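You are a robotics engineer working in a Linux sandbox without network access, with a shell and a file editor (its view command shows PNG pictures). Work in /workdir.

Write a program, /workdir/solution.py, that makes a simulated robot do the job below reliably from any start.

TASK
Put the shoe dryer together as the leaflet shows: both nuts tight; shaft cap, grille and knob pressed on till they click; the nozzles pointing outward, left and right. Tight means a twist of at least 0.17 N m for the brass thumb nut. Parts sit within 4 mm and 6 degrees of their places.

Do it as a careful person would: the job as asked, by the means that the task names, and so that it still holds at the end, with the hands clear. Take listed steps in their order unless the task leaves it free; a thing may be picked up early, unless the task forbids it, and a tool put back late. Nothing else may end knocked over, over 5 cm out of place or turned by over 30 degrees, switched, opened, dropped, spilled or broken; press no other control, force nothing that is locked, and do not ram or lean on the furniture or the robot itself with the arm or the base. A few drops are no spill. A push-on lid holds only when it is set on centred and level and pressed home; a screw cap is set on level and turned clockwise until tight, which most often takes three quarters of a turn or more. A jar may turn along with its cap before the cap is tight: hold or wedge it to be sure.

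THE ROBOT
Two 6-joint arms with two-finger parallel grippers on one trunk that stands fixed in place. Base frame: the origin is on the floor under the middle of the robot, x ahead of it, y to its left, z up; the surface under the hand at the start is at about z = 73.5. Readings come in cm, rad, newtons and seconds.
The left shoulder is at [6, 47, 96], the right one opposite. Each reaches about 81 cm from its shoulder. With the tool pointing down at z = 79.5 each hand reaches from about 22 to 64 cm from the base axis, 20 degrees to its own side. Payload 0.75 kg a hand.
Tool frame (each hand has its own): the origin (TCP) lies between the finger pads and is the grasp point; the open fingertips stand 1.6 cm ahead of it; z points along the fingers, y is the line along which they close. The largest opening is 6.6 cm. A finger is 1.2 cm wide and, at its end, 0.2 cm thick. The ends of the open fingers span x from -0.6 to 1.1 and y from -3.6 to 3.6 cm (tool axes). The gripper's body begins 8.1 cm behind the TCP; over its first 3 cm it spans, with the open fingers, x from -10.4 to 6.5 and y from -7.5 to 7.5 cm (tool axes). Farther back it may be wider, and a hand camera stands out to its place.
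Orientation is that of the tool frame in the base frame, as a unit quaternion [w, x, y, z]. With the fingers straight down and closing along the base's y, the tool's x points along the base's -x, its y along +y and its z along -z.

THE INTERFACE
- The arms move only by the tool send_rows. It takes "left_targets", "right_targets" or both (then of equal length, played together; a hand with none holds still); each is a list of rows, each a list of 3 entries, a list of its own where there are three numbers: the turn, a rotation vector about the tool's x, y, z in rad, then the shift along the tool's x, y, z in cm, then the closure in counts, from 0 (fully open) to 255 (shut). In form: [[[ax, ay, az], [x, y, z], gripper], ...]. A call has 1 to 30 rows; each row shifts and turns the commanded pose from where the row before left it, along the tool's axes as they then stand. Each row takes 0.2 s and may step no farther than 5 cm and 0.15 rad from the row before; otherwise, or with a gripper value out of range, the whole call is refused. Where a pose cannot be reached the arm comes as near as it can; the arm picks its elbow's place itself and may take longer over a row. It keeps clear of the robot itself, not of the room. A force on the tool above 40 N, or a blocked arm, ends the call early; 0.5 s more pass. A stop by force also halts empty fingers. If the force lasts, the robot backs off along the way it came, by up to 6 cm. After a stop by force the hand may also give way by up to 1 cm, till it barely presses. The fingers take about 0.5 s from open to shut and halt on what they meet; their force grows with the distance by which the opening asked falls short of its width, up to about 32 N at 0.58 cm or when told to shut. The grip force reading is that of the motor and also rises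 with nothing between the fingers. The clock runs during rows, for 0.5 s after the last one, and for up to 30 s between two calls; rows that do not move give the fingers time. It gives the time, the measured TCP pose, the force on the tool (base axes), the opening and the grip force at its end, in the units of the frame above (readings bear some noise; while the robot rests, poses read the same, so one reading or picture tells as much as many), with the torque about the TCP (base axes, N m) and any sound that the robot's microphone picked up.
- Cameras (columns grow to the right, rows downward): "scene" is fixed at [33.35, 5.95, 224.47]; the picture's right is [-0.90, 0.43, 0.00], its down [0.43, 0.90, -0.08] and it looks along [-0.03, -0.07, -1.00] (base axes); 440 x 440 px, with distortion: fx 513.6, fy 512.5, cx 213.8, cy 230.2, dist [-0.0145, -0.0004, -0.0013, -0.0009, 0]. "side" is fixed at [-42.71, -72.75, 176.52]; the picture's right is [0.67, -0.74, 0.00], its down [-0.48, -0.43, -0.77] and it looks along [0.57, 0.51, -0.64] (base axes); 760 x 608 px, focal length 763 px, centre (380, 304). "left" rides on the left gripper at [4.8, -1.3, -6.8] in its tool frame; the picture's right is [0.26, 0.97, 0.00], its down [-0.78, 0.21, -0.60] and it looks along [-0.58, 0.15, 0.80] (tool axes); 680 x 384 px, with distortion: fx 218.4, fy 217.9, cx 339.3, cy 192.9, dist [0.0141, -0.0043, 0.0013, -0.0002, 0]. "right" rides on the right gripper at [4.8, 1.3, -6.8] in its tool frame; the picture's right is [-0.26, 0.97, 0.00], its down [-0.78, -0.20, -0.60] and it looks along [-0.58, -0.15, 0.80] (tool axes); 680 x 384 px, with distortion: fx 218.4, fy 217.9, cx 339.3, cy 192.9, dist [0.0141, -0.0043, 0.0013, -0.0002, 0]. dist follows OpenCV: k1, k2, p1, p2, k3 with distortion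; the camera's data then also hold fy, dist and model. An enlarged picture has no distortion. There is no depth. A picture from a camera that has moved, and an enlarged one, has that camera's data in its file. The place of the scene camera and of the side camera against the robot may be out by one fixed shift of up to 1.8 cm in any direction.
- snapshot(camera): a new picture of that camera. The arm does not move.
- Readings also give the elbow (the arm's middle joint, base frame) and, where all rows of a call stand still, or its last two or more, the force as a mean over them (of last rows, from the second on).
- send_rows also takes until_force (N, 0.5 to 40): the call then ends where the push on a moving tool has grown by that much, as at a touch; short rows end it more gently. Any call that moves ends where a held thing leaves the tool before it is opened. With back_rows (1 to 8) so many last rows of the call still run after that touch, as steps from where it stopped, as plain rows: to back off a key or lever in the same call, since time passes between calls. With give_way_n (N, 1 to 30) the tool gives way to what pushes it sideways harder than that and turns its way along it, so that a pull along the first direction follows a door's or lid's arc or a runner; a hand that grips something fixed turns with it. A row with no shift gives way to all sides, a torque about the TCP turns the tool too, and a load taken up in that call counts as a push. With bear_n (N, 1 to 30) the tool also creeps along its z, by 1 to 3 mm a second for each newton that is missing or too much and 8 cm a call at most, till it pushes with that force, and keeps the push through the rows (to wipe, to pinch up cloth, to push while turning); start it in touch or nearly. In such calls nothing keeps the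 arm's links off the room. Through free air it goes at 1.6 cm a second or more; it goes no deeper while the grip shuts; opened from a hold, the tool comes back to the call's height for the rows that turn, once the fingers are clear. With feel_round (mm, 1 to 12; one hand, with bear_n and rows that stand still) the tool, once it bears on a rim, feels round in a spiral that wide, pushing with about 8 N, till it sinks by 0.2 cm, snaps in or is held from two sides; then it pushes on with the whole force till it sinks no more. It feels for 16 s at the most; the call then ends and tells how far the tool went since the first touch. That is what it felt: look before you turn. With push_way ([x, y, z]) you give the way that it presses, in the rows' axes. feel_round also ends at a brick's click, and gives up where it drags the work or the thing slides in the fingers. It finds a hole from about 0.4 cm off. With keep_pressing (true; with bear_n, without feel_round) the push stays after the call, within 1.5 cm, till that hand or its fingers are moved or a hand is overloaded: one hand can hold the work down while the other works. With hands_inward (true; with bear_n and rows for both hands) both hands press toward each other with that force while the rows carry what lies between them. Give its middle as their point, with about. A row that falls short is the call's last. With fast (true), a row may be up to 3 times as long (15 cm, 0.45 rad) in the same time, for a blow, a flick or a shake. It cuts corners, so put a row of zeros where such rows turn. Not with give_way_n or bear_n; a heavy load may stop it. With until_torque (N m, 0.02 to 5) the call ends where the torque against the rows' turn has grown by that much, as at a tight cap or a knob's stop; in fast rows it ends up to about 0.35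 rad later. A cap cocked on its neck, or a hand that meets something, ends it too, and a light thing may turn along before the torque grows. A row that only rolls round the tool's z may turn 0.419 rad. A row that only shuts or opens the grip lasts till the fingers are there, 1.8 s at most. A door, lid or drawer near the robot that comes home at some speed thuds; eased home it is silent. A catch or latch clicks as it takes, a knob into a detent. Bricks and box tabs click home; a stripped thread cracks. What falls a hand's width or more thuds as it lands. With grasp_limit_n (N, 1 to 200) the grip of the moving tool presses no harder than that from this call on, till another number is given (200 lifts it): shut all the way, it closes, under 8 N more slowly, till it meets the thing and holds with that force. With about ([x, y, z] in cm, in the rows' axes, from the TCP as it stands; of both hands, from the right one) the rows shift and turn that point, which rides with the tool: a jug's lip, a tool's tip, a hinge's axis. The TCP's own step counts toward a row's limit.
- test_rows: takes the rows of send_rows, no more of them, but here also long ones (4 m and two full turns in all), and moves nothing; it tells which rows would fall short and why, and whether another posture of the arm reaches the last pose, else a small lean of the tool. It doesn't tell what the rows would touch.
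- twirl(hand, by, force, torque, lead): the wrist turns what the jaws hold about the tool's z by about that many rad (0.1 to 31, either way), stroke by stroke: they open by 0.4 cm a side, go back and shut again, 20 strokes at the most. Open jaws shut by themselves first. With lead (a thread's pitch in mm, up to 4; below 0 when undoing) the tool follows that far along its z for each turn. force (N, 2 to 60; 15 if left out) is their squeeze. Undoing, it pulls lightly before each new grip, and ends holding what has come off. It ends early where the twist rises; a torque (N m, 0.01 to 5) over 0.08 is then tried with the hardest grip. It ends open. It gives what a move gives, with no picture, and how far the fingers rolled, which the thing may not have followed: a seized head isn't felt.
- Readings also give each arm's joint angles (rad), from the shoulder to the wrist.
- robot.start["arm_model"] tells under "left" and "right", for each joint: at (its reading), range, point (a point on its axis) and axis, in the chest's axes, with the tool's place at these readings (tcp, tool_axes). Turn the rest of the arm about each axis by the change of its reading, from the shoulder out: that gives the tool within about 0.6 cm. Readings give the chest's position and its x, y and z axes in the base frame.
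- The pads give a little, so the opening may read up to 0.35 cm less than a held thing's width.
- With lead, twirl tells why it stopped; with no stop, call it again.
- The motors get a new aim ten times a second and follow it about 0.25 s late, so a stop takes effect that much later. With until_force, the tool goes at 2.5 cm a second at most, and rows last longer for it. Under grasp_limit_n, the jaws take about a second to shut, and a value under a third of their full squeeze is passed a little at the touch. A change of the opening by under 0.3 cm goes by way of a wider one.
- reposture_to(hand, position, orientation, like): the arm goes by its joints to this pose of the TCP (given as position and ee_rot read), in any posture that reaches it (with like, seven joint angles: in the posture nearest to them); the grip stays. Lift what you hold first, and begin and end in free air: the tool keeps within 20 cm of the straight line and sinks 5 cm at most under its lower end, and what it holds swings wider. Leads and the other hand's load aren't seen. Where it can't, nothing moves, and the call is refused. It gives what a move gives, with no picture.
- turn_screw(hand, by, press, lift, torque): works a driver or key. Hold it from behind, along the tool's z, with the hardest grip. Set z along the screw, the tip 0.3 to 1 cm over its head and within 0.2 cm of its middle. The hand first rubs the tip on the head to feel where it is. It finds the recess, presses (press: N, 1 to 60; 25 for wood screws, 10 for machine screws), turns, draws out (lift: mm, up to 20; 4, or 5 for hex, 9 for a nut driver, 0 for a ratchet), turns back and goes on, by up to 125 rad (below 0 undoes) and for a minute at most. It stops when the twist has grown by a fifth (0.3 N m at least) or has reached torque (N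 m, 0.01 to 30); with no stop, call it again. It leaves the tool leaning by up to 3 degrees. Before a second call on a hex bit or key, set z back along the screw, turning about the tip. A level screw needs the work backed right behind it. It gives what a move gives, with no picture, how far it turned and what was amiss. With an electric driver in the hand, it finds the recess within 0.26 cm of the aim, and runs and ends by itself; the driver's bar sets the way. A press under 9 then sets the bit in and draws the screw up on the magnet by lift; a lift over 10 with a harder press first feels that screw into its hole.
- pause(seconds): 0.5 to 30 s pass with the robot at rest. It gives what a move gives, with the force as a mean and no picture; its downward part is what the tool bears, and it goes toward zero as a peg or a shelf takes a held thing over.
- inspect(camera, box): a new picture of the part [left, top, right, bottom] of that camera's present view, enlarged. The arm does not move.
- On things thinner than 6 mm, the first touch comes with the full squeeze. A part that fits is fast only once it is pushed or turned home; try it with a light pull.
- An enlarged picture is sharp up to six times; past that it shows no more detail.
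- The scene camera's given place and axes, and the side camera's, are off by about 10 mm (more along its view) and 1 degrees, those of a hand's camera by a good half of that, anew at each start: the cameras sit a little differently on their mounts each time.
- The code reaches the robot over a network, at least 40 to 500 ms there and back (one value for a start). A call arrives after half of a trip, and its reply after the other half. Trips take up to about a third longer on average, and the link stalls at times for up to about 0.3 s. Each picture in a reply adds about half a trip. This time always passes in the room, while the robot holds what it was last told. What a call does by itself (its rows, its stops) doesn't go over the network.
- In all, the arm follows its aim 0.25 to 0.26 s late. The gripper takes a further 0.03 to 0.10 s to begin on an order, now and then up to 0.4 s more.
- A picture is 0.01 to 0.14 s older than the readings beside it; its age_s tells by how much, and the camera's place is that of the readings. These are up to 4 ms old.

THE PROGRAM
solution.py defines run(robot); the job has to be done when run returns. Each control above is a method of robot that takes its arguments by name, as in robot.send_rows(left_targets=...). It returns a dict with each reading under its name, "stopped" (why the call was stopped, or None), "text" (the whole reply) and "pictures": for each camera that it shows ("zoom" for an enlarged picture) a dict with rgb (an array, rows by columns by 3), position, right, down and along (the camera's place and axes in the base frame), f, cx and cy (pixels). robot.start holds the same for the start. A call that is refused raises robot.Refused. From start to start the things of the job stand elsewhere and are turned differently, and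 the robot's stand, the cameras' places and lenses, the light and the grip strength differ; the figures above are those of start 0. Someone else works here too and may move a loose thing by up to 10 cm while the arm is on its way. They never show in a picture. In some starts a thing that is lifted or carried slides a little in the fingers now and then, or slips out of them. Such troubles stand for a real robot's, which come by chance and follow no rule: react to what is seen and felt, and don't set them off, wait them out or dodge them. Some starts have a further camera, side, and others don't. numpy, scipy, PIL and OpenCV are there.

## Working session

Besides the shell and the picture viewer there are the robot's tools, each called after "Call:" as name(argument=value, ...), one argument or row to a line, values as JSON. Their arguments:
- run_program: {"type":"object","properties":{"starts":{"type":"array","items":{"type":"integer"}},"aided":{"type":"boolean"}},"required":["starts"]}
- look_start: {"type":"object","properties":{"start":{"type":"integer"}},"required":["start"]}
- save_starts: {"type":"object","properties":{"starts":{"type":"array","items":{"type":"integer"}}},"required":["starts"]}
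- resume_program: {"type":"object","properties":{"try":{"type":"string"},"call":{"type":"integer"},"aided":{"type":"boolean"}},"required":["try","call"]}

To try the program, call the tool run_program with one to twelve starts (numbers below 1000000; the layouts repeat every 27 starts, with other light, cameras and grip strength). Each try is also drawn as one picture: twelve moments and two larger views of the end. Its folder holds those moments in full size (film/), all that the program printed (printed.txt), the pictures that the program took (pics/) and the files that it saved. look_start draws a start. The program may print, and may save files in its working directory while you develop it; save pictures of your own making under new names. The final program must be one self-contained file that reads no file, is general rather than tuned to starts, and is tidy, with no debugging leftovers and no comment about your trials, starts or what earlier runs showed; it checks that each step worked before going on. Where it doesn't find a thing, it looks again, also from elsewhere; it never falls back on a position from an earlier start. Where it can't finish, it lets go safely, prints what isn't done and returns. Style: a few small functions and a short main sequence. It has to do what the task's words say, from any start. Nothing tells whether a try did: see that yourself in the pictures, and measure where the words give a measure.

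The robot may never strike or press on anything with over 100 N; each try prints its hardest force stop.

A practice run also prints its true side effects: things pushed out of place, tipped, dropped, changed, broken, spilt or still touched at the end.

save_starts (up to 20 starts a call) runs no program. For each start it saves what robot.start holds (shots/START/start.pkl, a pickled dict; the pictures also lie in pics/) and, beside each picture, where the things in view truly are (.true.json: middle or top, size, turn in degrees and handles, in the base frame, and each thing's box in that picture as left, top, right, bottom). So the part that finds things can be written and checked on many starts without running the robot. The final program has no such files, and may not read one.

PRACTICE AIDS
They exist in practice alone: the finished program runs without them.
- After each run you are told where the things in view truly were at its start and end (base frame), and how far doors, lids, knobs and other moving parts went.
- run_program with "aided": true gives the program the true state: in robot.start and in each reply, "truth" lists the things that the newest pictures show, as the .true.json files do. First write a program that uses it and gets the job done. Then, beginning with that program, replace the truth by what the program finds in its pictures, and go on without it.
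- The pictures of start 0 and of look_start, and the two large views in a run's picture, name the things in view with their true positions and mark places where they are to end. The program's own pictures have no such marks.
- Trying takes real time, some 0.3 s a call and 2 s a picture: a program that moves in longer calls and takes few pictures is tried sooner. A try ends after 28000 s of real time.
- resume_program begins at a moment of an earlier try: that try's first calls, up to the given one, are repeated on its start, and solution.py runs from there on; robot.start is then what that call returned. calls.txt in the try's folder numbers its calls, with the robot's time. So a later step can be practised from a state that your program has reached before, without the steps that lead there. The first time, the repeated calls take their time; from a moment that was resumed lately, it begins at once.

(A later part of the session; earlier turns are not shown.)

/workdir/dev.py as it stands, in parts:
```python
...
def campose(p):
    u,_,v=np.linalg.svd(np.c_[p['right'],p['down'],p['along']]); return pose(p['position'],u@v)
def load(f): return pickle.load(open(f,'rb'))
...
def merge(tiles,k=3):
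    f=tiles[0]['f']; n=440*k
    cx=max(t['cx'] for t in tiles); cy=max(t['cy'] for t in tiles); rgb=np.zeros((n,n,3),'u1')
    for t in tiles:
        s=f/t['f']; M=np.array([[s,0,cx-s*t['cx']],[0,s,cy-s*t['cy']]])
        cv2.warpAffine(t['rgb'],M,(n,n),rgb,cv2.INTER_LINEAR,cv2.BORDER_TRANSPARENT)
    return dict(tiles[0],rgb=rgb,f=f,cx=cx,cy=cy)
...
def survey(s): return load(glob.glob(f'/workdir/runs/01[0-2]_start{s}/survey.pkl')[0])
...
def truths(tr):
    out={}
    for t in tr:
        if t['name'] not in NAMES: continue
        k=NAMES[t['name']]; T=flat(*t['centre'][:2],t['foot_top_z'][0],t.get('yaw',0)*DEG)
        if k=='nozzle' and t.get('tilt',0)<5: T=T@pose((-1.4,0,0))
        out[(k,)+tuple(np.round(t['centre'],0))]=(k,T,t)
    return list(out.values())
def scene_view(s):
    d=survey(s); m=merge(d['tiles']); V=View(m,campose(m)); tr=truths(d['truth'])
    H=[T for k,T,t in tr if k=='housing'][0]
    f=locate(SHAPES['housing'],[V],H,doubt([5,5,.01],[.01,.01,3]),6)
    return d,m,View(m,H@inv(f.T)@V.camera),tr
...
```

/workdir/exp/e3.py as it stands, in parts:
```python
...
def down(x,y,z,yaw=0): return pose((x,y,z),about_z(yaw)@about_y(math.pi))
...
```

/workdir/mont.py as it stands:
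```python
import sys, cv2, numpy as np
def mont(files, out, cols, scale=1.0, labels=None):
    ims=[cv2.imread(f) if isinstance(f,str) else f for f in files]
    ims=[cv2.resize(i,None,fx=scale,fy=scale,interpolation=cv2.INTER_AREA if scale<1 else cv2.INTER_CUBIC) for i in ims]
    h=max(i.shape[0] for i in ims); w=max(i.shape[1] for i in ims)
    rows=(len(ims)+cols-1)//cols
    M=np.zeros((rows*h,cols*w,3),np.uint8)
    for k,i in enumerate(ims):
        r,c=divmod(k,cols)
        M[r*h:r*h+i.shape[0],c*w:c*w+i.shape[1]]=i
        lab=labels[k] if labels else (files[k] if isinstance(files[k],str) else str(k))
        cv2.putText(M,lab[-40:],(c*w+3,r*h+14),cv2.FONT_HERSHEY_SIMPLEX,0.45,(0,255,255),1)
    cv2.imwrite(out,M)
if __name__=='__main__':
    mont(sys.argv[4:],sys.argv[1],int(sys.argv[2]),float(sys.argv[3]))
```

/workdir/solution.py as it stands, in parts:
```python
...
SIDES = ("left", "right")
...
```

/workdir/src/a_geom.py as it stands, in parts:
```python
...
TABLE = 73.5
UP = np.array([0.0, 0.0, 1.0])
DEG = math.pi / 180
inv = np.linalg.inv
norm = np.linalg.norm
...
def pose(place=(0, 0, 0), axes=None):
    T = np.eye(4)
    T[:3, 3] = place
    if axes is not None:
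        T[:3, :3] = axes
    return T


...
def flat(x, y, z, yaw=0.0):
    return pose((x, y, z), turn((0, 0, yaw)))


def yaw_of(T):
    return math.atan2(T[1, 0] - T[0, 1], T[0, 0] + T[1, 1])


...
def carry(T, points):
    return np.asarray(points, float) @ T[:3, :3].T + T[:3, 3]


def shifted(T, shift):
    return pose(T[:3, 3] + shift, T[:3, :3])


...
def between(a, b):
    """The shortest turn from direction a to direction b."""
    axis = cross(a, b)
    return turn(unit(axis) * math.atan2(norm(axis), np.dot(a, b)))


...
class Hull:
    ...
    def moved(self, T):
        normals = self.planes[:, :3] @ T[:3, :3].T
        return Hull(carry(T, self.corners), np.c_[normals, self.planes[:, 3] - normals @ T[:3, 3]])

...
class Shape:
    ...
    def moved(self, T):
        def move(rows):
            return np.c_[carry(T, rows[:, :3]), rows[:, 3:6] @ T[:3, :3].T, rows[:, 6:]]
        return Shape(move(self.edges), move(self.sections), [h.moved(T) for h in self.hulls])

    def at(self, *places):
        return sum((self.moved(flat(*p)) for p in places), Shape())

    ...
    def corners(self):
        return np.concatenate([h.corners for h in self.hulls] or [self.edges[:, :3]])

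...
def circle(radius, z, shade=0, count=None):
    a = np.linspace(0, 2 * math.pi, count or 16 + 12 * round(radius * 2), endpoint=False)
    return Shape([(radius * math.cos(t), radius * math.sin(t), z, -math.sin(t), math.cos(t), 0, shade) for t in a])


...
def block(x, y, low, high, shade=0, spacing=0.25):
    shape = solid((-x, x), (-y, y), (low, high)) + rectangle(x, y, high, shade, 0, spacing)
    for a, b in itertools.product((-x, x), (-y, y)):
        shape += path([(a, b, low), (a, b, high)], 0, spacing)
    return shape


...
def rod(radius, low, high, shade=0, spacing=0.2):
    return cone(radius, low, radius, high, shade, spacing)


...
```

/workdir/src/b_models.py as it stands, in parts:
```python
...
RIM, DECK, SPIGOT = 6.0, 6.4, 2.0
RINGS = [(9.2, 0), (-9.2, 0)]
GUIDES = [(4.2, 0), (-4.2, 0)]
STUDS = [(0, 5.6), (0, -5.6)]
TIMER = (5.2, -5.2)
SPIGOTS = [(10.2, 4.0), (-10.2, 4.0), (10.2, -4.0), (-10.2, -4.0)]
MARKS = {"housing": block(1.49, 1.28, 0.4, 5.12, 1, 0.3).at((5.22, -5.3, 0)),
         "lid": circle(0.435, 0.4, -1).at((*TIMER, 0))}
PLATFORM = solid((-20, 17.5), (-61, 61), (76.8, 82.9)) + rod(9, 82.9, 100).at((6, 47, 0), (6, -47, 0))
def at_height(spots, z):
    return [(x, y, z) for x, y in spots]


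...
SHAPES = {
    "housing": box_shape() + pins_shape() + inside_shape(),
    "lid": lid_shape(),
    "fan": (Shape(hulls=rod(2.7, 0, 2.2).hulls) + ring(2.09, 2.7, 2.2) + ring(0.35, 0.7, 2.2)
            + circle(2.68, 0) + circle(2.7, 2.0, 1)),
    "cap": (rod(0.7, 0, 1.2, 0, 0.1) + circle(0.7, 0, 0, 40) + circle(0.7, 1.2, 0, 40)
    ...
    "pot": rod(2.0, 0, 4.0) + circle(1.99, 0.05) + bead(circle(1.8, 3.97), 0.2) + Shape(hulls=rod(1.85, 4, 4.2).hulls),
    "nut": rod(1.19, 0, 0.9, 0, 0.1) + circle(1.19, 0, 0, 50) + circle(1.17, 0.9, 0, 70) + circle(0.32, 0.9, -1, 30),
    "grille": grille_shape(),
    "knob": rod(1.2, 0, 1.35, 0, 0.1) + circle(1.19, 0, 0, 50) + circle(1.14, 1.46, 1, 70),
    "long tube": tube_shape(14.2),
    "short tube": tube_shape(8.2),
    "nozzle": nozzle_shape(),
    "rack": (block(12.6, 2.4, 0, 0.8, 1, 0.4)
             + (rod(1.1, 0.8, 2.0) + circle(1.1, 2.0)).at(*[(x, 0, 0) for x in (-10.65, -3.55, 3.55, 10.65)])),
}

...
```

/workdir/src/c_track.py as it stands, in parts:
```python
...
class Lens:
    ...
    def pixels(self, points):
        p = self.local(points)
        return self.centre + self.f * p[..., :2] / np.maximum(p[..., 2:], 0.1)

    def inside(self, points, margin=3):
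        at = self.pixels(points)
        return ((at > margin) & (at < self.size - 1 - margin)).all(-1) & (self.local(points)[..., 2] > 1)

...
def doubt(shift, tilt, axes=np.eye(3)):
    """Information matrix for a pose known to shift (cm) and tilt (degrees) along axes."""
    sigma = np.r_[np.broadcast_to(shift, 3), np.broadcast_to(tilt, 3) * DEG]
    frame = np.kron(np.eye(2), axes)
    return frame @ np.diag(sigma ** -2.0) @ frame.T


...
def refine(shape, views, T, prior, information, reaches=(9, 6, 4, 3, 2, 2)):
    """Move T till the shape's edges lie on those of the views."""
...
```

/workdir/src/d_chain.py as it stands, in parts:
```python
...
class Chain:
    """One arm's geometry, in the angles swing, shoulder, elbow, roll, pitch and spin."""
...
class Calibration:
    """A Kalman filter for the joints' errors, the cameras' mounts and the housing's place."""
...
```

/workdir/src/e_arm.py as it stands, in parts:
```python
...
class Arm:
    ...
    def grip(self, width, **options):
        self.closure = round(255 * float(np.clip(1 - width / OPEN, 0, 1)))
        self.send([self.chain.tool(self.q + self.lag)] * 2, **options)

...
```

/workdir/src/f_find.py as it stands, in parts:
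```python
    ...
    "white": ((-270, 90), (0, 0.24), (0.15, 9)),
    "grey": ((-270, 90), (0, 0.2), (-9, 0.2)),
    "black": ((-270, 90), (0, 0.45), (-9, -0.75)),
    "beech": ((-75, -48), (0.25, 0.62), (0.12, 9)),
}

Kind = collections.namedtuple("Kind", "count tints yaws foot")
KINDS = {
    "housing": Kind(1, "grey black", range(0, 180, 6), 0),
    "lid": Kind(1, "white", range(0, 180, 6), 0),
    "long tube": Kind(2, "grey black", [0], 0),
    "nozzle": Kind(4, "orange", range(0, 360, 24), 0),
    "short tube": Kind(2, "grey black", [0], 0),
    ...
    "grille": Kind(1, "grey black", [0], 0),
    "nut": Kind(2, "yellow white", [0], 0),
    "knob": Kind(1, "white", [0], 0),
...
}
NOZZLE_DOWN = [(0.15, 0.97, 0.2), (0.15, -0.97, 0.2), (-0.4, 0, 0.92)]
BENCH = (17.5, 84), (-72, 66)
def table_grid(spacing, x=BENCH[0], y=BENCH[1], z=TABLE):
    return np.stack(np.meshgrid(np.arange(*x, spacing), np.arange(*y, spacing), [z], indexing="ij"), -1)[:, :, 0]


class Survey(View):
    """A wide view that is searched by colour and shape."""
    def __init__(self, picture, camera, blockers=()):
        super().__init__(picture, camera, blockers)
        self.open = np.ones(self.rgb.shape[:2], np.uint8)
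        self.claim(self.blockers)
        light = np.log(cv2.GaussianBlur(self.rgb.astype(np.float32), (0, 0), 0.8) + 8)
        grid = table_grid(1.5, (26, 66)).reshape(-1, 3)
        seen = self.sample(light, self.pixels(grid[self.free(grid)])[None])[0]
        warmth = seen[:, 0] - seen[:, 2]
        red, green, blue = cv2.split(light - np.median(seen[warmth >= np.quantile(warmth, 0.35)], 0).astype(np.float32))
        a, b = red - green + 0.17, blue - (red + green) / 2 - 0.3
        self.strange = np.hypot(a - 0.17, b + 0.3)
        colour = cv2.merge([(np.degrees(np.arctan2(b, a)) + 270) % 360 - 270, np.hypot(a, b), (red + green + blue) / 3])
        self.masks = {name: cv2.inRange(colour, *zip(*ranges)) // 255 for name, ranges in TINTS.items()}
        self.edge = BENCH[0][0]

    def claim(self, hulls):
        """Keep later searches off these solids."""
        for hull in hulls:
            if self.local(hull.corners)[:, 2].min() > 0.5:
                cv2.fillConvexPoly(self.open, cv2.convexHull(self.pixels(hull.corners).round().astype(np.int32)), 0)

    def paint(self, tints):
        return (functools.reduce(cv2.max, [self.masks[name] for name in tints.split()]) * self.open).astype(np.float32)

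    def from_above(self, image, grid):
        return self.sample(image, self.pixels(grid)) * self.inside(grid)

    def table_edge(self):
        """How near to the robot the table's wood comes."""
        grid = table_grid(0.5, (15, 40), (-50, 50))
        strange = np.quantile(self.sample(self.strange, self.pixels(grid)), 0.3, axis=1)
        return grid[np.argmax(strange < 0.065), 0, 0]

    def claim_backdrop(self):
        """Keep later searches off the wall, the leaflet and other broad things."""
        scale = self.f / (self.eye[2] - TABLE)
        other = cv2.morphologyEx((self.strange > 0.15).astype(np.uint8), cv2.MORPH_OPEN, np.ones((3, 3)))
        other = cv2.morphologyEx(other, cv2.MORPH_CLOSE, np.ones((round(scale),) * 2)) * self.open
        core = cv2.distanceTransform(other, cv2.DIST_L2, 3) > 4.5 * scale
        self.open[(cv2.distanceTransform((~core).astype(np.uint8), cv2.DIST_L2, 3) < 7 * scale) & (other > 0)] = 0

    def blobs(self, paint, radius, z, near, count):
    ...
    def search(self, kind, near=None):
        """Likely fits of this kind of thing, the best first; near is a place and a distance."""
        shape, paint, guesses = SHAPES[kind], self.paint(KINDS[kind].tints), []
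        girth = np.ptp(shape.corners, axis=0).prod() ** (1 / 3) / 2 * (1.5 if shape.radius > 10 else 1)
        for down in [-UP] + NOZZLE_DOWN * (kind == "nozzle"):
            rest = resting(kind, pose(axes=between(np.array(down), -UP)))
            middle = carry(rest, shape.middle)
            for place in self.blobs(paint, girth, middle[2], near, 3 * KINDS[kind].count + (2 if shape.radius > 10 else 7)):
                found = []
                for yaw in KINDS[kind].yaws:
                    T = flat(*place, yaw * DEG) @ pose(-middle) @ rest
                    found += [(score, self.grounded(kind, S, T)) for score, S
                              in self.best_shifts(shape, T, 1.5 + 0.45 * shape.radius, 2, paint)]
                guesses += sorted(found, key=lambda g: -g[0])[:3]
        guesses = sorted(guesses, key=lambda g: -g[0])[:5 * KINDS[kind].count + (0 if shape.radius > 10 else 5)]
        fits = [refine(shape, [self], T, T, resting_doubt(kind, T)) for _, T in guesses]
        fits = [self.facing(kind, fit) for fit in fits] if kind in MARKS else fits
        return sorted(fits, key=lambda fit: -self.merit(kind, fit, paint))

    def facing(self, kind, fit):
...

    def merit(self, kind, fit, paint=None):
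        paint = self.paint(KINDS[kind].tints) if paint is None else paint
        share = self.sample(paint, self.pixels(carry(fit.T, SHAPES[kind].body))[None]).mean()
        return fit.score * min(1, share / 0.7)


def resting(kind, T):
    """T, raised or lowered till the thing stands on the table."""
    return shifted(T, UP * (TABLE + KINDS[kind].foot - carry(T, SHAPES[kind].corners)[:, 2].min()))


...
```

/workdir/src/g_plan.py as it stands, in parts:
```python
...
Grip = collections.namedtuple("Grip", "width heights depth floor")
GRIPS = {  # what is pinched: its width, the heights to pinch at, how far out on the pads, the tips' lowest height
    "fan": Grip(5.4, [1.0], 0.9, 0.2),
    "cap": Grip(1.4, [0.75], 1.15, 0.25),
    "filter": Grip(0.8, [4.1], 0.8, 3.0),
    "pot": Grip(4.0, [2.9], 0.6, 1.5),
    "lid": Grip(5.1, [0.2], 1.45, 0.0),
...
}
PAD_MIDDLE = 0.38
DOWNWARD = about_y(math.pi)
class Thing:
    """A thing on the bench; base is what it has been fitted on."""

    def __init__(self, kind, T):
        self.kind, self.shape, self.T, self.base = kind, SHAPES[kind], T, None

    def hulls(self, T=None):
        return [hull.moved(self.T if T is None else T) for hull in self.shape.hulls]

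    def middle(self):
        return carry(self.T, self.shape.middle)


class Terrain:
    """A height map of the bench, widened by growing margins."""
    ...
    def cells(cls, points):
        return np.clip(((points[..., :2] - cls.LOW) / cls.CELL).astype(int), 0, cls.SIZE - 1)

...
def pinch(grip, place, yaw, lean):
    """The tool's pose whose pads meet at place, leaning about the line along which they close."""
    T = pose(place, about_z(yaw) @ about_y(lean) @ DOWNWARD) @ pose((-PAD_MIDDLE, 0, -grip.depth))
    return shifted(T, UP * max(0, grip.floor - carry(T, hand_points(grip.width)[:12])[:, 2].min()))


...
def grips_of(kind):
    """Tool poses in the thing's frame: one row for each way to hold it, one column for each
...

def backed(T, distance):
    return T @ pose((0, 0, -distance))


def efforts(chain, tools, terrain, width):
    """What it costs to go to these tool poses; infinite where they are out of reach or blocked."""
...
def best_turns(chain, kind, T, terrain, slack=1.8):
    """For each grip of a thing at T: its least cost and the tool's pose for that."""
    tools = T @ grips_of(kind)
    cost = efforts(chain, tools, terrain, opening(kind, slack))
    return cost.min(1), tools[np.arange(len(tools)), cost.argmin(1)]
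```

```bash
cd /workdir && export OMP_NUM_THREADS=1 && python - <<'E'
t=open('src/f_find.py').read()
t=t.replace('''"beech": ((-75, -48), (0.25, 0.62), (0.12, 9)),''','''"beech": ((-75, -50), (0.385, 0.62), (-0.15, 9)),''')
t=t.replace('''NOZZLE_DOWN = [(0.15, 0.97, 0.2), (0.15, -0.97, 0.2), (-0.4, 0, 0.92)]''','''NOZZLE_DOWN = [(0.05, 0.977, 0.207), (0.05, -0.977, 0.207), (-0.4, 0, 0.92)]''')
t=t.replace('''        self.open[(cv2.distanceTransform((~core).astype(np.uint8), cv2.DIST_L2, 3) < 7 * scale) & (other > 0)] = 0
''','''        self.backdrop = (cv2.distanceTransform((~core).astype(np.uint8), cv2.DIST_L2, 3) < 7 * scale) & (other > 0)
''').replace("        self.claim(self.blockers)\n","        self.backdrop = np.zeros(self.open.shape, bool)\n        self.claim(self.blockers)\n")
t=t.replace('''        return (functools.reduce(cv2.max, [self.masks[name] for name in tints.split()]) * self.open).astype(np.float32)
''','''        mask = functools.reduce(cv2.max, [self.masks[name] for name in tints.split()])
        return (mask * self.open * ~self.backdrop).astype(np.float32)
''')
t=t.replace('''        return fit.score * min(1, share / 0.7)
''','''        if kind in ("nut", "knob"):
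            hole = refine(MARKS["nut"], [self], fit.T, fit.T, doubt(0.08, 0.1), (3, 2)).score
            share = min(share, 0.35 + 0.6 * (hole if kind == "nut" else 1 - hole))
        return fit.score * min(1, share / 0.7)

    def take(self, kind, count, near=None):
        """Up to count poses of this kind of thing; they are claimed."""
        fits, found = self.search(kind, near), []
        while fits and len(found) < count:
            paint = self.paint(KINDS[kind].tints)
            merits = [self.merit(kind, fit, paint) * (1 - 0.002 * abs(fit.T[1, 3])) for fit in fits]
            if max(merits) < KINDS[kind].least:
                break
            found.append(fits[np.argmax(merits)].T)
            print("  found", kind, round(max(merits), 2), found[-1][:3, 3], round(found[-1][2, 2], 2))  #dbg
            hulls = [hull.moved(found[-1]) for hull in SHAPES[kind].hulls]
            self.claim(hulls)
            self.blockers += hulls
        return found

    def clutter(self, grid):
        """Over a grid on the table: guessed heights of what is not known, and where the wood is bare."""
        cell = grid[1, 0, 0] - grid[0, 0, 0]
        seen = cv2.erode(self.from_above(self.open, grid), np.ones((round(1.4 / cell),) * 2))
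        seen &= grid[..., 0] > self.edge + 1
        other = (self.from_above(self.strange, grid) > 0.13) * seen
        other = cv2.morphologyEx(other, cv2.MORPH_OPEN, np.ones((round(0.8 / cell),) * 2))
        depth = cell * cv2.distanceTransform(cv2.morphologyEx(other, cv2.MORPH_CLOSE, np.ones((7, 7))), cv2.DIST_L2, 3)
        broad = self.from_above(self.backdrop.astype(np.uint8), grid) * seen
        heights = np.where(broad, 4 * cv2.dilate(depth, np.ones((round(4 / cell),) * 2)), 4 * depth).clip(0, 32)
        return (TABLE - 0.1 + heights).astype(np.float32), self.inside(grid) & (grid[..., 0] > self.edge + 1)
''')
t=t.replace('"count tints yaws foot"','"count tints yaws foot least"')
import re
least={"housing":.22,"lid":.17,"long tube":.33,"nozzle":.2,"short tube":.38,"filter":.42,"pot":.27,"fan":.35,"grille":.38,"nut":.4,"knob":.3,"cap":.42,"rack":.17}
for k,v in least.items(): t=re.sub(r'(    "%s": Kind\(.*)\),\n'%k,r'\1, %s),\n'%v,t)
t=t.replace('''    return shifted(T, UP * (TABLE + KINDS[kind].foot - carry(T, SHAPES[kind].corners)[:, 2].min()))
''','''    foot = -0.2 if kind == "nozzle" and T[2, 2] < 0.5 else KINDS[kind].foot
    return shifted(T, UP * (TABLE + foot - carry(T, SHAPES[kind].corners)[:, 2].min()))
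''')
t=t.replace('''        return sorted(fits, key=lambda fit: -self.merit(kind, fit, paint))
''','''        return fits
''').replace('''    def merit(self, kind, fit, paint=None):
        paint = self.paint(KINDS[kind].tints) if paint is None else paint
''','''    def merit(self, kind, fit, paint):
''').replace("Likely fits of this kind of thing, the best first; near","Likely fits of this kind of thing; near")
open('src/f_find.py','w').write(t)
t=open('src/b_models.py').read()
t=t.replace('''.at((*TIMER, 0))}''','''.at((*TIMER, 0)), "nut": circle(0.32, 0.9, -1, 30)}''').replace("circle(1.17, 0.9, 0, 70) + circle(0.32, 0.9, -1, 30)",'circle(1.17, 0.9, 0, 70) + MARKS["nut"]')
t=t.replace('''    "rack": (block(12.6, 2.4, 0, 0.8, 1, 0.4)
             + (rod(1.1, 0.8, 2.0) + circle(1.1, 2.0)).at(*[(x, 0, 0) for x in (-10.65, -3.55, 3.55, 10.65)])),
''','''    "rack": block(12.6, 2.4, 0, 0.8, 1, 0.4) + (rod(1.1, 0.8, 2.0) + circle(1.1, 2.0)).at(*at_height(PEGS, 0)),
    "stand": block(2.7, 3.8, 0, 2.4),
''').replace("MARKS = {","PEGS = [(x, 0) for x in (-10.65, -3.55, 3.55, 10.65)]\nMARKS = {")
open('src/b_models.py','w').write(t)
t=open('src/f_find.py').read()
t=t.replace("if kind in MARKS else fits",'if kind in ("housing", "lid") else fits')
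open('src/f_find.py','w').write(t)
E
cat > src/h_bench.py <<'E'


# ---------------------------------------------------------------- planning moves

Slot = collections.namedtuple("Slot", "kind place rim")
SLOTS = {  # each part's place on the housing, and the height at which it first meets its seat
    "fan": [Slot("fan", flat(0, 0, 1.7), 4.75)],
    "cap": [Slot("cap", flat(0, 0, 3.9), 4.75)],
    "filter": [Slot("filter", flat(x, y, 0.4, math.pi / 2), 3.4) for x, y in GUIDES],
    "pot": [Slot("pot", flat(x, y, 0.4), 1.5) for x, y in RINGS],
    "lid": [Slot("lid", flat(0, 0, RIM), 7.85)],
    "nut": [Slot("nut", flat(x, y, DECK), 7.85) for x, y in STUDS],
    "grille": [Slot("grille", flat(0, 0, DECK - 0.28), DECK)],
    "knob": [Slot("knob", flat(*TIMER, 6.5), 7.3)],
    "tube": [Slot("long tube" if y > 0 else "short tube", flat(x, y, DECK), 8.6) for x, y in SPIGOTS],
    "nozzle": [Slot("nozzle", flat(x, y, z, math.pi * (x < 0)), z + SPIGOT)
               for x, y in SPIGOTS for z in [DECK + (12.2 if y > 0 else 6.2)]],
}
Move = collections.namedtuple("Move", "cost thing side pick goal final")
NO_MOVE = Move(np.inf, None, None, None, None, False)


def cheapest(moves):
    return min(moves, key=lambda move: move.cost, default=NO_MOVE)


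def box_gaps(T, points):
    """How far the points lie outside the footprint of a housing at T."""
    local = abs((points - T[..., None, :2, 3]) @ T[..., :2, :2]) - (13.5, 7.5)
    return norm(np.maximum(local, 0), axis=-1) + np.minimum(local.max(-1), 0)


class Bench:
    """What stands where, and how it can be moved."""

    def __init__(self, chains):
        self.chains, self.things, self.reserved = chains, [], []
        self.ground, self.table = np.full(Terrain.SIZE, TABLE - 0.1, np.float32), np.zeros(Terrain.SIZE, bool)
        self.grid = table_grid(Terrain.CELL, *[(a + 0.1, a + Terrain.CELL * n) for a, n in zip(Terrain.LOW, Terrain.SIZE)])

    def all(self, kind):
        return [thing for thing in self.things if thing.kind == kind]

    def loose(self, kind=None):
        return [t for t in self.things if t.kind in GRIPS and t.slot is None and kind in (None, t.kind)]

    @property
    def housing(self):
        return self.all("housing")[0]

    def furnish(self):
        """Add the filters' stand, and lift the nozzles that stand on the rack."""
        filters = self.all("filter")
        if len(filters) == 2 and not self.all("stand") and norm(filters[0].middle() - filters[1].middle()) < 6:
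            x, y, _ = (filters[0].middle() + filters[1].middle()) / 2
            self.things.append(Thing("stand", flat(x, y, TABLE, yaw_of(filters[0].T))))
        for rack, nozzle in itertools.product(self.all("rack"), self.loose("nozzle")):
            if norm(carry(rack.T, at_height(PEGS, 0)) - nozzle.T[:3, 3], axis=1).min() < 1.5 and nozzle.T[2, 2] > 0.98:
                nozzle.T[2, 3] = TABLE + 0.8

    def terrain(self, *without):
        return Terrain(self.ground, PLATFORM.hulls + [h for t in self.things if t not in without for h in t.hulls()])

    def options(self, kind, T, terrain, slack=1.8):
        return {side: best_turns(chain, kind, T, terrain, slack) for side, chain in self.chains.items()}

    def seatings(self, kind, goal, terrain):
        """Per arm, the cost of seating a part with each grip. A nut has to be held straight."""
        leans = np.degrees(np.arccos(-grips_of(kind)[:, 0, 2, 2].clip(-1, 1)))
        extra = np.where(leans > 8, np.inf, leans / 4) if kind == "nut" else leans / 60
        return {side: cost + extra for side, (cost, _) in self.options(kind, goal, terrain, 0.9).items()}

    def joined(self, thing, picks, puts, goal, final):
        moves = []
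        for side, (cost, tools) in picks.items():
            best = np.argmin(cost + puts[side])
            moves.append(Move(cost[best] + puts[side][best], thing, side, tools[best], goal, final))
        return cheapest(moves)

    def direct(self, thing, goal, terrain):
        return self.joined(thing, self.options(thing.kind, thing.T, terrain),
                           self.seatings(thing.kind, goal, terrain), goal, True)

    def free_spots(self, thing, terrain, shun):
        """Roomy places on the table within easy reach, with what speaks against each."""
        bare = (terrain.levels[0] < TABLE) & self.table
        for T in self.reserved:
            bare &= box_gaps(T, self.grid[..., :2]) > 1.5
        room = Terrain.CELL * cv2.distanceTransform(bare.astype(np.uint8), cv2.DIST_L2, 3)[::8, ::8]
        places = self.grid[::8, ::8]
        room = room - norm(thing.shape.corners[:, :2], axis=1).max()
        far = np.min([norm(places - chain.shoulder, axis=2) for chain in self.chains.values()], 0)
        cost = 6 / room.clip(0.1, 6) + 0.15 * np.maximum(far - 60, 0) + 0.3 * np.maximum(27 - places[..., 0], 0)
        cost[(room < 1.0) | (abs(places[..., 1]) > 54) | (far > 72)] = np.inf
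        for place in shun:
            cost += 0.5 * np.maximum(16 - norm(places[..., :2] - place[:2], axis=2), 0)
        while np.isfinite(cost.min()):
            best = np.unravel_index(cost.argmin(), cost.shape)
            yield cost[best], places[best]
            cost[norm(places - places[best], axis=2) < 6] = np.inf

    def detour(self, thing, goals, terrain, shun=()):
        """The best move to a spot on the table from which the thing can go on to one of the goals."""
        kind, moves = thing.kind, []
        picks = self.options(kind, thing.T, terrain)
        if not any(np.isfinite(cost).any() for cost, _ in picks.values()):
            return NO_MOVE
        seats = [self.seatings(kind, goal, terrain) for goal in goals]
        for against, place in itertools.islice(self.free_spots(thing, terrain, shun), 24 if kind != "nozzle" else 9):
            for rest in rests_of(kind, thing.T[2, 2] > 0.9):
                T = resting(kind, shifted(rest, place), 0)
                puts = {side: cost for side, (cost, _) in self.options(kind, T, terrain).items()}
                move = self.joined(thing, picks, puts, T, False)
                onward = min((puts[side] + seat[side]).min() for side in SIDES for seat in seats)
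                moves.append(move._replace(cost=move.cost + against + min(onward, 30 - 5 * T[2, 2])))
        return cheapest(moves)

    def goals(self, kind):
        base = self.reserved[-1] if self.reserved else self.housing.T
        return [base @ slot.place for slots in SLOTS.values() for slot in slots if slot.kind == kind]

    def blocker(self, thing, goal, spared):
        """A loose thing that is in the way of picking this one up, or of seating it."""
        def possible(without):
            terrain = self.terrain(thing, *without)
            picks = self.options(thing.kind, thing.T, terrain)
            seats = [np.zeros(1)] if goal is None else self.seatings(thing.kind, goal, terrain).values()
            return min(cost.min() for cost, _ in picks.values()) + min(cost.min() for cost in seats) < 22

        ends = [thing.middle()] + ([] if goal is None else [goal[:3, 3]])
        others = sorted((t for t in self.loose() if t not in spared and t.kind not in ("lid", "filter")),
                        key=lambda t: min(norm(t.middle() - end) for end in ends))[:8]
        if possible([]) or not possible(others):
            return None
        return next((t for t in others if possible([t])), None) or next(
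            t for k, t in enumerate(others) if possible(others[:k + 1]))

    def aside(self, thing, shun, spared=()):
        """The next move toward getting a thing out of the way."""
        move = self.detour(thing, self.goals(thing.kind), self.terrain(thing), shun)
        other = None if move.cost < np.inf or len(spared) > 3 else self.blocker(thing, None, [thing, *spared])
        return self.aside(other, [thing.middle(), *shun], [thing, *spared]) if other else move

    def next_move(self, slot):
        """The next move toward filling a slot."""
        goal, things = self.housing.T @ slot.place, self.loose(slot.kind)
        move = cheapest(self.direct(thing, goal, self.terrain(thing)) for thing in things)
        if move.cost < 15:
            return move
        staged = cheapest(self.detour(thing, [goal], self.terrain(thing)) for thing in things)
        if move.cost < np.inf or staged.cost < 25:
            return move if move.cost < staged.cost + 3 else staged
        for thing in things:
            other = self.blocker(thing, goal, [thing])
            aside = self.aside(other, [thing.middle(), goal[:3, 3]], [thing]) if other else NO_MOVE
            if aside.cost < np.inf:
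                return aside
        return staged

    def handiness(self, T):
        """How hard the stiff jobs are with the housing at T."""
        total = 0
        for slot in SLOTS["filter"] + SLOTS["lid"] + SLOTS["nut"]:
            seats = self.seatings(slot.kind, T @ slot.place, None)
            sides = SIDES if slot.kind == "nut" else self.fetchers[slot.kind]
            total += min(seats[side].min() for side in sides)
        return total

    def tugs(self, T, terrain):
        """The best way to slide the housing to T by the wall that leads."""
        way = self.housing.T[:3, :3].T @ (T[:3, 3] - self.housing.T[:3, 3])
        reach = abs(way[:2]) / (13.3, 7.3)
        place = np.clip(way[:2] / reach.max(), (-13.3, -5.3) if reach[0] > reach[1] else (-11.3, -7.3), None)
        place = np.minimum(place, (13.3, 5.3) if reach[0] > reach[1] else (11.3, 7.3))
        yaws = np.array([0, math.pi]) + math.pi / 2 * (reach[0] > reach[1])
        grips = np.array([pinch(WALL, (*place, WALL.heights[0]), yaw, lean * DEG) for yaw in yaws for lean in range(-50, 51, 10)])
        moves = []
        for side, chain in self.chains.items():
            cost = efforts(chain, self.housing.T @ grips, terrain, 2.2) + efforts(chain, T @ grips, None, 2.2)
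            moves.append(Move(cost.min(), self.housing, side, self.housing.T @ grips[cost.argmin()], T, False))
        return cheapest(moves)

    def swept(self, T):
        return [shifted(self.housing.T, k * (T - self.housing.T)[:3, 3]) for k in np.linspace(0, 1, 9)]

    def in_path(self, T, points):
        gaps = box_gaps(np.array(self.swept(T)), points[:, :2]).min(1)
        return gaps[1:].min() < min(gaps[0] - 0.1, 1.5)

    def best_site(self):
        """Where the housing should stand so that the arms can do every step."""
        start = self.housing.T
        fixed = self.terrain(*self.loose(), *self.all("stand"))
        self.fetchers = {kind: [side for side, (cost, _) in self.options(kind, self.all(kind)[0].T, fixed).items()
                                if cost.min() < 8] or SIDES for kind in ("filter", "lid")}
        clutter = self.grid[::3, ::3][((self.ground > TABLE + 1) | ~self.table)[::3, ::3]]
        clutter = clutter[norm(clutter - start[:3, 3], axis=1) < 45]
        outlines = {t: carry(t.T, np.r_[t.shape.corners, t.shape.edges[::2, :3]]) for t in self.things if t is not self.housing}
        sites = [(self.handiness(start), start)]
        for dx, dy in itertools.product(np.arange(-24, 4, 1.5), np.arange(-18, 24, 1.5)):
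            T = shifted(start, (dx, dy, 0))
            cost = 2 + 0.05 * math.hypot(dx, dy) + (self.handiness(T) if math.hypot(dx, dy) > 2 else np.inf)
            if cost < np.inf and not self.in_path(T, clutter):
                cost += sum(np.inf if t.kind not in GRIPS or t.kind in ("lid", "filter") else 2.5
                            for t, points in outlines.items() if self.in_path(T, points))
                sites.append((cost, T))
        sites = sorted((site for site in sites if site[0] < np.inf), key=lambda site: site[0])[:25]
        ranked = [(cost + (0 if T is start else 0.3 * self.tugs(T, fixed).cost), T) for cost, T in sites]
        return min(((cost + self.shut_in(T), T) for cost, T in sorted(ranked, key=lambda s: s[0])[:8]),
                   key=lambda site: site[0], default=(0, start))[1]

    def shut_in(self, T):
        """A penalty for loose things that a housing at T would keep from being picked up."""
        hulls = [h for t in self.all("rack") for h in t.hulls()] + self.housing.hulls(T)
        terrain = Terrain(self.ground, PLATFORM.hulls + hulls)
        near = [t for t in self.loose() if 1.5 < box_gaps(T, t.middle()[None, :2])[0] < 14 and t.T[0, 3] > T[0, 3]]
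        costs = [min(cost.min() for cost, _ in self.options(t.kind, t.T, terrain).values()) for t in near]
        return sum(np.clip(cost - 5, 0, 25) for cost in costs)
E
python - <<'E'
t=open('/workdir/src/g_plan.py').read()
t=t.replace('''PAD_MIDDLE = 0.38''','''WALL = Grip(0.4, [5.0], 0.6, 3.0)
PAD_MIDDLE = 0.38''').replace('"""A thing on the bench; base is what it has been fitted on."""','"""A thing on the bench; slot is where it has been fitted."""').replace("self.T, self.base = kind","self.T, self.slot = kind")
t=t.replace('''def backed(''','''def rests_of(kind, upright):
    """Attitudes in which a thing can be set down."""
    turns = [flat(0, 0, 0, a * DEG) for a in (range(0, 360, 45) if kind in ("nozzle", "filter", "lid") else [0])]
    downs = [] if upright else NOZZLE_DOWN[:2] if kind == "nozzle" else []
    return turns + [T @ pose(axes=between(np.array(down), -UP)) for T in turns for down in downs]


def backed(''')
open('/workdir/src/g_plan.py','w').write(t)
t=open('/workdir/src/f_find.py').read()
t=t.replace('def resting(kind, T):','def resting(kind, T, foot=None):').replace('''    foot = -0.2 if kind == "nozzle" and T[2, 2] < 0.5 else KINDS[kind].foot
''','''    foot = -0.2 if kind == "nozzle" and T[2, 2] < 0.5 else KINDS[kind].foot if foot is None else foot
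''')
open('/workdir/src/f_find.py','w').write(t)
E
cat > t18.py <<'E'
from dev import *
import io,contextlib
for s in map(int,sys.argv[1:]):
    d=survey(s); m=merge(d['tiles']); tr=truths(d['truth']); cal=Calibration(d['start'])
    V=Survey(m,campose(m),PLATFORM.hulls); buf=io.StringIO()
    with contextlib.redirect_stdout(buf):
        fix=[T for k,T,t in tr if k=='housing'][0]@inv(V.take('housing',1)[0])
        V=Survey(m,fix@campose(m),PLATFORM.hulls); V.edge=V.table_edge(); B=Bench(cal.chains)
        for kind in KINDS:
            B.things+=[Thing(kind,T) for T in V.take(kind,KINDS[kind].count)]
            if kind=='lid': V.claim_backdrop()
    B.furnish(); V.claim([h for t in B.all('stand') for h in t.hulls()])
    ground,table=V.clutter(B.grid)
    pickle.dump(([(t.kind,t.T) for t in B.things],ground,table,d['start']['arm_model'],d['start']['chest position']),open(f'v/things{s}.pkl','wb'))
    print(s,len(B.things),[l.split()[-5] if 0 else ' '.join(l.split()[1:3]) for l in buf.getvalue().splitlines() if l.split()[1] in('nut','knob','rack')],[k for k in KINDS if len(B.all(k))<KINDS[k].count],flush=True)
E
(python t18.py $(seq 0 2 26) > t16a.log 2>&1 &) ; python t18.py $(seq 1 2 26) > t16b.log 2>&1; sleep 25; sort -n t16a.log t16b.log
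```

```text
0 22 ['nut 0.82', 'nut 0.76', 'knob 0.64', 'rack 0.2'] []
1 22 ['nut 0.8', 'nut 0.74', 'knob 0.58', 'rack 0.49'] []
2 22 ['nut 0.84', 'nut 0.78', 'knob 0.82', 'rack 0.64'] []
3 22 ['nut 0.8', 'nut 0.79', 'knob 0.67', 'rack 0.46'] []
4 21 ['nut 0.83', 'knob 0.7', 'rack 0.6'] ['nut']
5 22 ['nut 0.84', 'nut 0.7', 'knob 0.69', 'rack 0.26'] []
6 22 ['nut 0.75', 'nut 0.71', 'knob 0.55', 'rack 0.47'] []
7 22 ['nut 0.87', 'nut 0.73', 'knob 0.66', 'rack 0.56'] []
8 22 ['nut 0.75', 'nut 0.67', 'knob 0.64', 'rack 0.3'] []
9 22 ['nut 0.78', 'nut 0.73', 'knob 0.58', 'rack 0.47'] []
10 22 ['nut 0.78', 'nut 0.74', 'knob 0.65', 'rack 0.44'] []
11 22 ['nut 0.82', 'nut 0.77', 'knob 0.75', 'rack 0.56'] []
12 21 ['nut 0.75', 'nut 0.68', 'knob 0.56'] ['rack']
13 22 ['nut 0.83', 'nut 0.83', 'knob 0.74', 'rack 0.58'] []
14 22 ['nut 0.72', 'nut 0.54', 'knob 0.49', 'rack 0.46'] []
15 21 ['nut 0.64', 'knob 0.67', 'rack 0.36'] ['nut']
16 22 ['nut 0.77', 'nut 0.74', 'knob 0.54', 'rack 0.45'] []
17 22 ['nut 0.74', 'nut 0.74', 'knob 0.49', 'rack 0.38'] []
18 21 ['nut 0.79', 'knob 0.68', 'rack 0.37'] ['nut']
19 22 ['nut 0.74', 'nut 0.71', 'knob 0.77', 'rack 0.6'] []
20 22 ['nut 0.79', 'nut 0.73', 'knob 0.69', 'rack 0.44'] []
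21 21 ['nut 0.79', 'knob 0.65', 'rack 0.48'] ['nut']
22 21 ['nut 0.71', 'nut 0.64', 'knob 0.37', 'rack 0.3'] ['long tube']
23 22 ['nut 0.71', 'nut 0.64', 'knob 0.75', 'rack 0.37'] []
24 21 ['nut 0.75', 'knob 0.61', 'rack 0.29'] ['nut']
25 22 ['nut 0.55', 'nut 0.5', 'knob 0.7', 'rack 0.49'] []
26 22 ['nut 0.75', 'nut 0.68', 'knob 0.69', 'rack 0.59'] []
```

```bash
cd /workdir && export OMP_NUM_THREADS=1 && rm -f v/a.png && cat >> dev.py <<'E'
def bench_of(s):
    th,g,tb,am,cp=load(f'/workdir/v/things{s}.pkl'); st={'arm_model':am,'chest position':cp}
    B=Bench({a:Chain(st,a) for a in SIDES}); B.things=[Thing(*t) for t in th]; B.ground,B.table=g,tb; return B
def draw_bench(B,marks=()):
    top=B.terrain().levels[0]; im=cv2.applyColorMap((np.sqrt((top-TABLE).clip(0,30)/30)*255).astype('u1'),cv2.COLORMAP_JET); im[~B.table]//=2
    for T in marks: cv2.polylines(im,[Terrain.cells(carry(T,[(13.5,7.5,0),(-13.5,7.5,0),(-13.5,-7.5,0),(13.5,-7.5,0)]))[:,::-1].astype('i4')],True,(255,255,255))
    return im[::-1,::-1][40:440,100:850].copy()
E
cat > t19.py <<'E'
from dev import *
ims=[]
for s in map(int,sys.argv[1:]):
    d,m,V,tr=scene_view(s); B=bench_of(s)
    im=cv2.remap(V.rgb,*V.pixels(B.grid).astype('f4').transpose(2,0,1),cv2.INTER_LINEAR)[::-1,::-1,::-1][40:440,100:850]
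    ims+=[im,draw_bench(B)]
mont(ims,'v/a.png',2)
E
python t19.py 4 15 18 24
```

```text
(no output)
```

View /workdir/v/a.png

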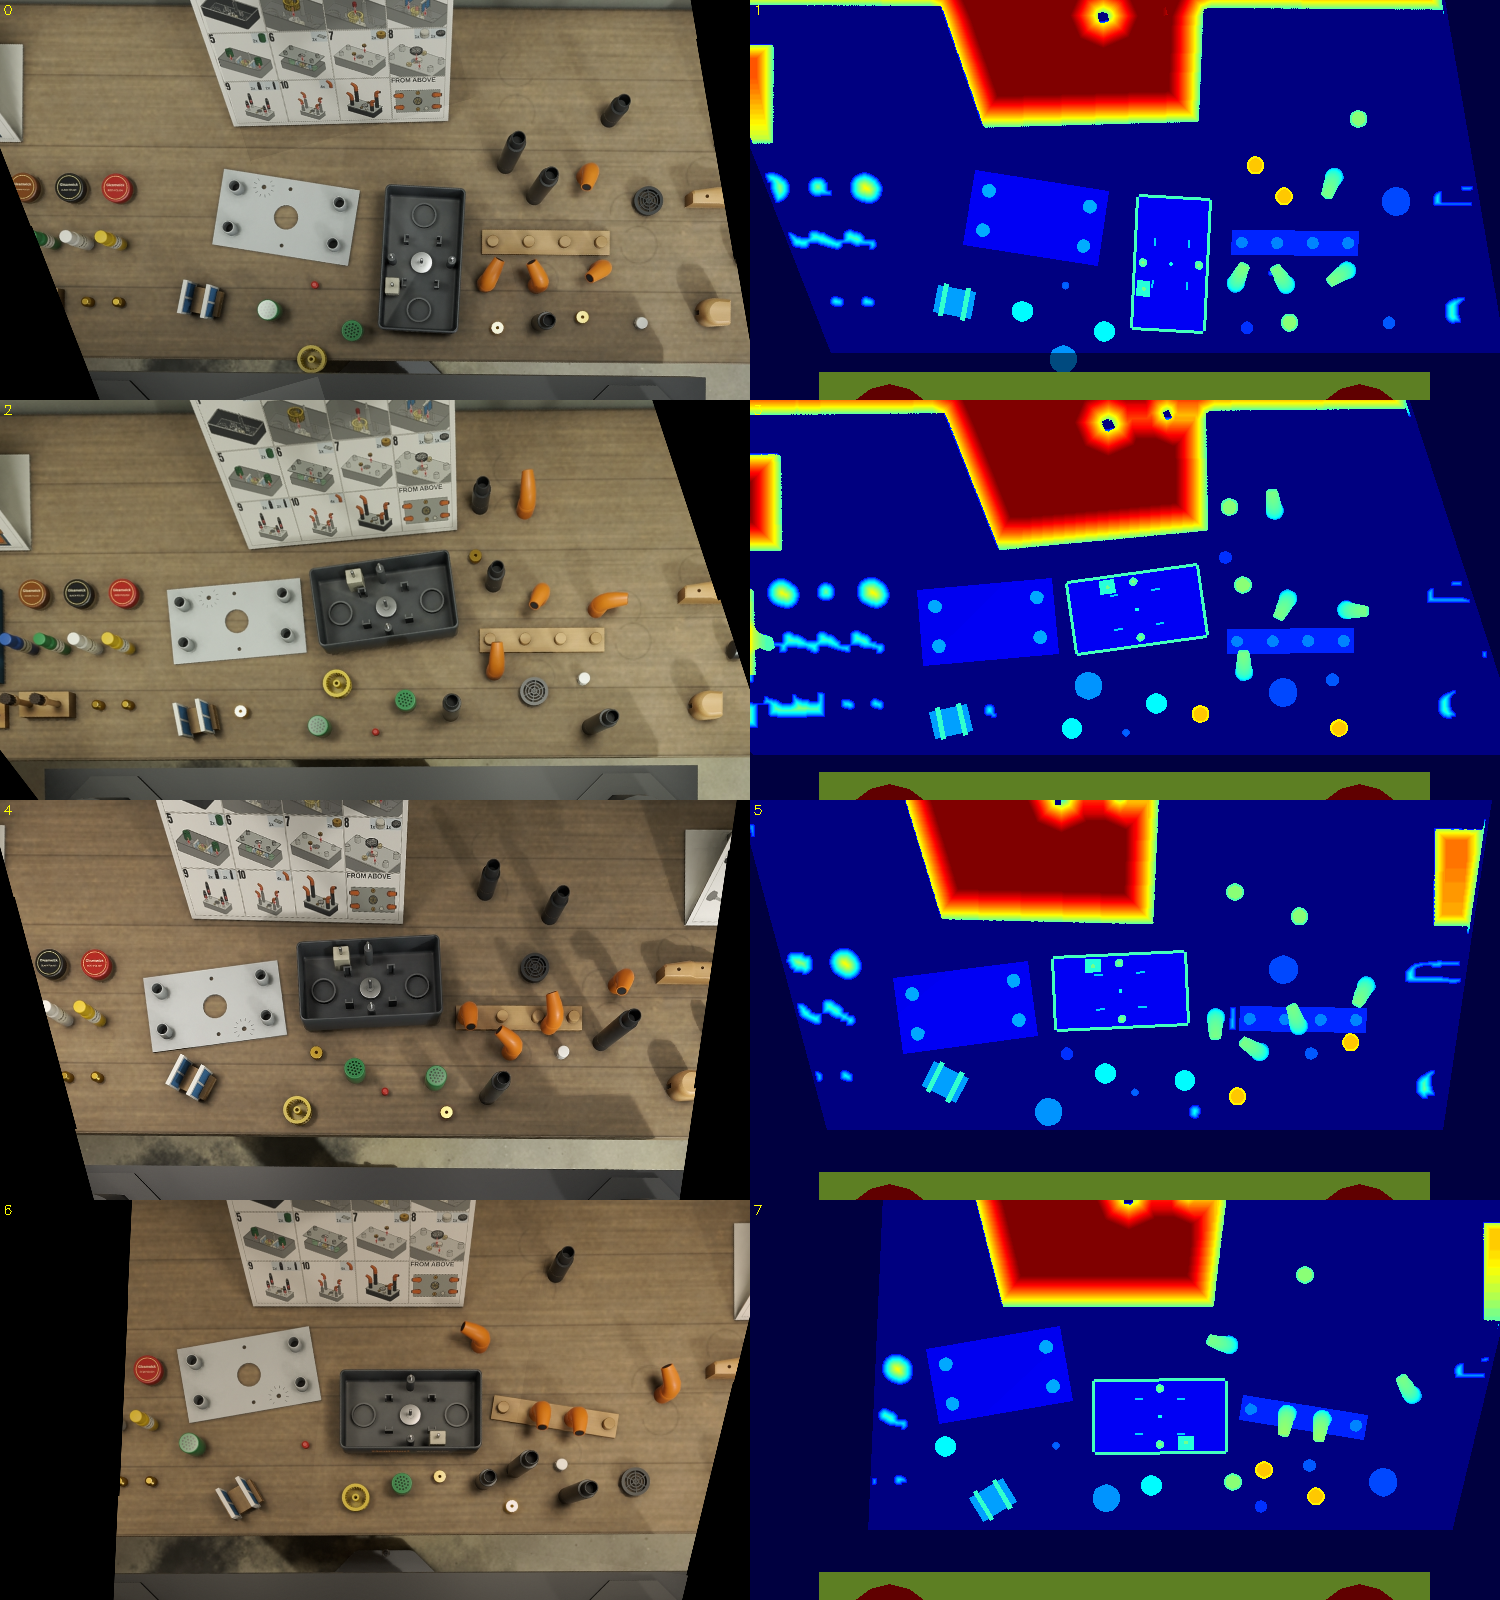

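```bash
cd /workdir && export OMP_NUM_THREADS=1 && python - <<'E'
t=open('src/f_find.py').read()
t=t.replace('''    "grey": (''','''    "glare": ((-270, 90), (0, 0.6), (0.45, 9)),
    "grey": (''').replace('"yellow white"','"yellow white glare"')
t=t.replace('''                guesses += sorted(found, key=lambda g: -g[0])[:3]
        guesses = sorted(guesses, key=lambda g: -g[0])[:5 * KINDS[kind].count + (0 if shape.radius > 10 else 5)]
''','''                guesses += distinct(found, 3)
        guesses = distinct(guesses, 5 * KINDS[kind].count + (0 if shape.radius > 10 else 5))
''').replace('''def resting(kind''','''def distinct(guesses, count):
    """The best of these scored poses, without near repeats."""
    kept = []
    for score, T in sorted(guesses, key=lambda guess: -guess[0]):
        if len(kept) < count and all(norm(T[:3, 3] - S[:3, 3]) > 0.6 or norm(T[:3, :3] - S[:3, :3]) > 0.3 for _, S in kept):
            kept.append((score, T))
    return kept


def resting(kind''',1)
open('src/f_find.py','w').write(t)
E
(python t18.py 4 15 18 > t16a.log 2>&1 &) ; python t18.py 21 24 12 > t16b.log 2>&1; sleep 5; sort -n t16a.log t16b.log
cat > t20.py <<'E'
from dev import *
def lean(T): return math.acos(-T[2,2])/DEG
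def sim(s):
    B=bench_of(s); t0=time.process_time(); H=B.housing.T; site=B.best_site(); txt=f'{s}: H({H[0,3]:.0f},{H[1,3]:.0f})->({site[0,3]:.0f},{site[1,3]:.0f}) h={B.handiness(site):.0f} [{time.process_time()-t0:.0f}s]'; n=0
    if site is not H:
        B.reserved=B.swept(site)
        for k in range(10):
            way=[t for t in B.loose() if B.in_path(site,carry(t.T,t.shape.corners))]
            if not way: break
            m=cheapest(B.aside(t,[]) for t in way)
            if m.thing is None or m.cost==np.inf: txt+=' CANNOT CLEAR '+str([t.kind for t in way]); break
            m.thing.T=m.goal; txt+=f' ~{m.thing.kind}'; n+=1
        m=B.tugs(site,B.terrain()); txt+=f' tug {m.side[0]}{m.cost:.0f} |'; B.housing.T=site; B.reserved=[]
    for name,slots in SLOTS.items():
        for slot in sorted(slots,key=lambda sl:-norm((B.housing.T@sl.place)[:2,3]-(6,-47))//8*100+sl.place[2,3]):
            if not B.loose(slot.kind): txt+=' none:'+slot.kind; continue
            for k in range(6):
                m=B.next_move(slot)
                if m.cost==np.inf: txt+=f' FAIL:{slot.kind}'; t=B.loose(slot.kind)[0]; t.slot=slot; t.T=B.housing.T@slot.place; break
                m.thing.T=m.goal
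                if m.final: m.thing.slot=slot; txt+=f' {m.side[0]}{lean(m.pick):.0f}'+(f'(c{m.cost:.0f})' if m.cost>12 else ''); break
                txt+=f' ~{m.thing.kind}'; n+=1
            else: txt+=' LOOP:'+slot.kind
    print(txt,f'extra={n} {time.process_time()-t0:.0f}s',flush=True)
for s in sys.argv[1:]: sim(int(s))
E
(python t20.py 19 0 > t16a.log 2>&1 &) ; python t20.py 25 13 > t16b.log 2>&1; sleep 15; sort -n t16a.log t16b.log
```

```text
4 22 ['nut 0.83', 'nut 0.74', 'knob 0.7', 'rack 0.6'] []
12 20 ['nut 0.68', 'knob 0.56'] ['nut', 'rack']
15 21 ['nut 0.64', 'knob 0.67', 'rack 0.36'] ['nut']
18 22 ['nut 0.83', 'nut 0.79', 'knob 0.68', 'rack 0.37'] []
21 22 ['nut 0.86', 'nut 0.78', 'knob 0.65', 'rack 0.47'] []
24 22 ['nut 0.82', 'nut 0.75', 'knob 0.61', 'rack 0.29'] []
0: H(42,-5)->(33,-3) h=4 [10s] ~knob ~nut ~fan tug r3 | r0 l22 l15 l0 l0 l30 l0 l7 ~nut l0 r0 r0 r22 r7 r0 r30 r7 r29 r2 r7 extra=4 21s
13: H(44,6)->(42,9) h=1 [12s] tug l3 | l0 r37 l0 l0 l0 l7 l0 l0 l0 r37 r22 r65(c14) l22 r22 r7 l22 ~nozzle ~nozzle ~nozzle ~nozzle ~nozzle ~nozzle LOOP:nozzle r39 FAIL:nozzle extra=6 29s
19: H(39,6)->(39,6) h=0 [14s] l0 r22 l7 l15 l22 l22 l0 l0 ~short tube ~nut r7 r22 l0 r57 r44 r7 r0 r56 r42 r14 r17 extra=2 19s
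25: H(59,-9)->(41,-2) h=10 [8s] ~nut ~nut ~fan ~cap tug r7 | l15 r7 l0 ~filter l30 l0 r0 l7 r7 r0 r7 r0 r37 r22 r37 r44 r45 r22 r2 r46 extra=5 24s
```

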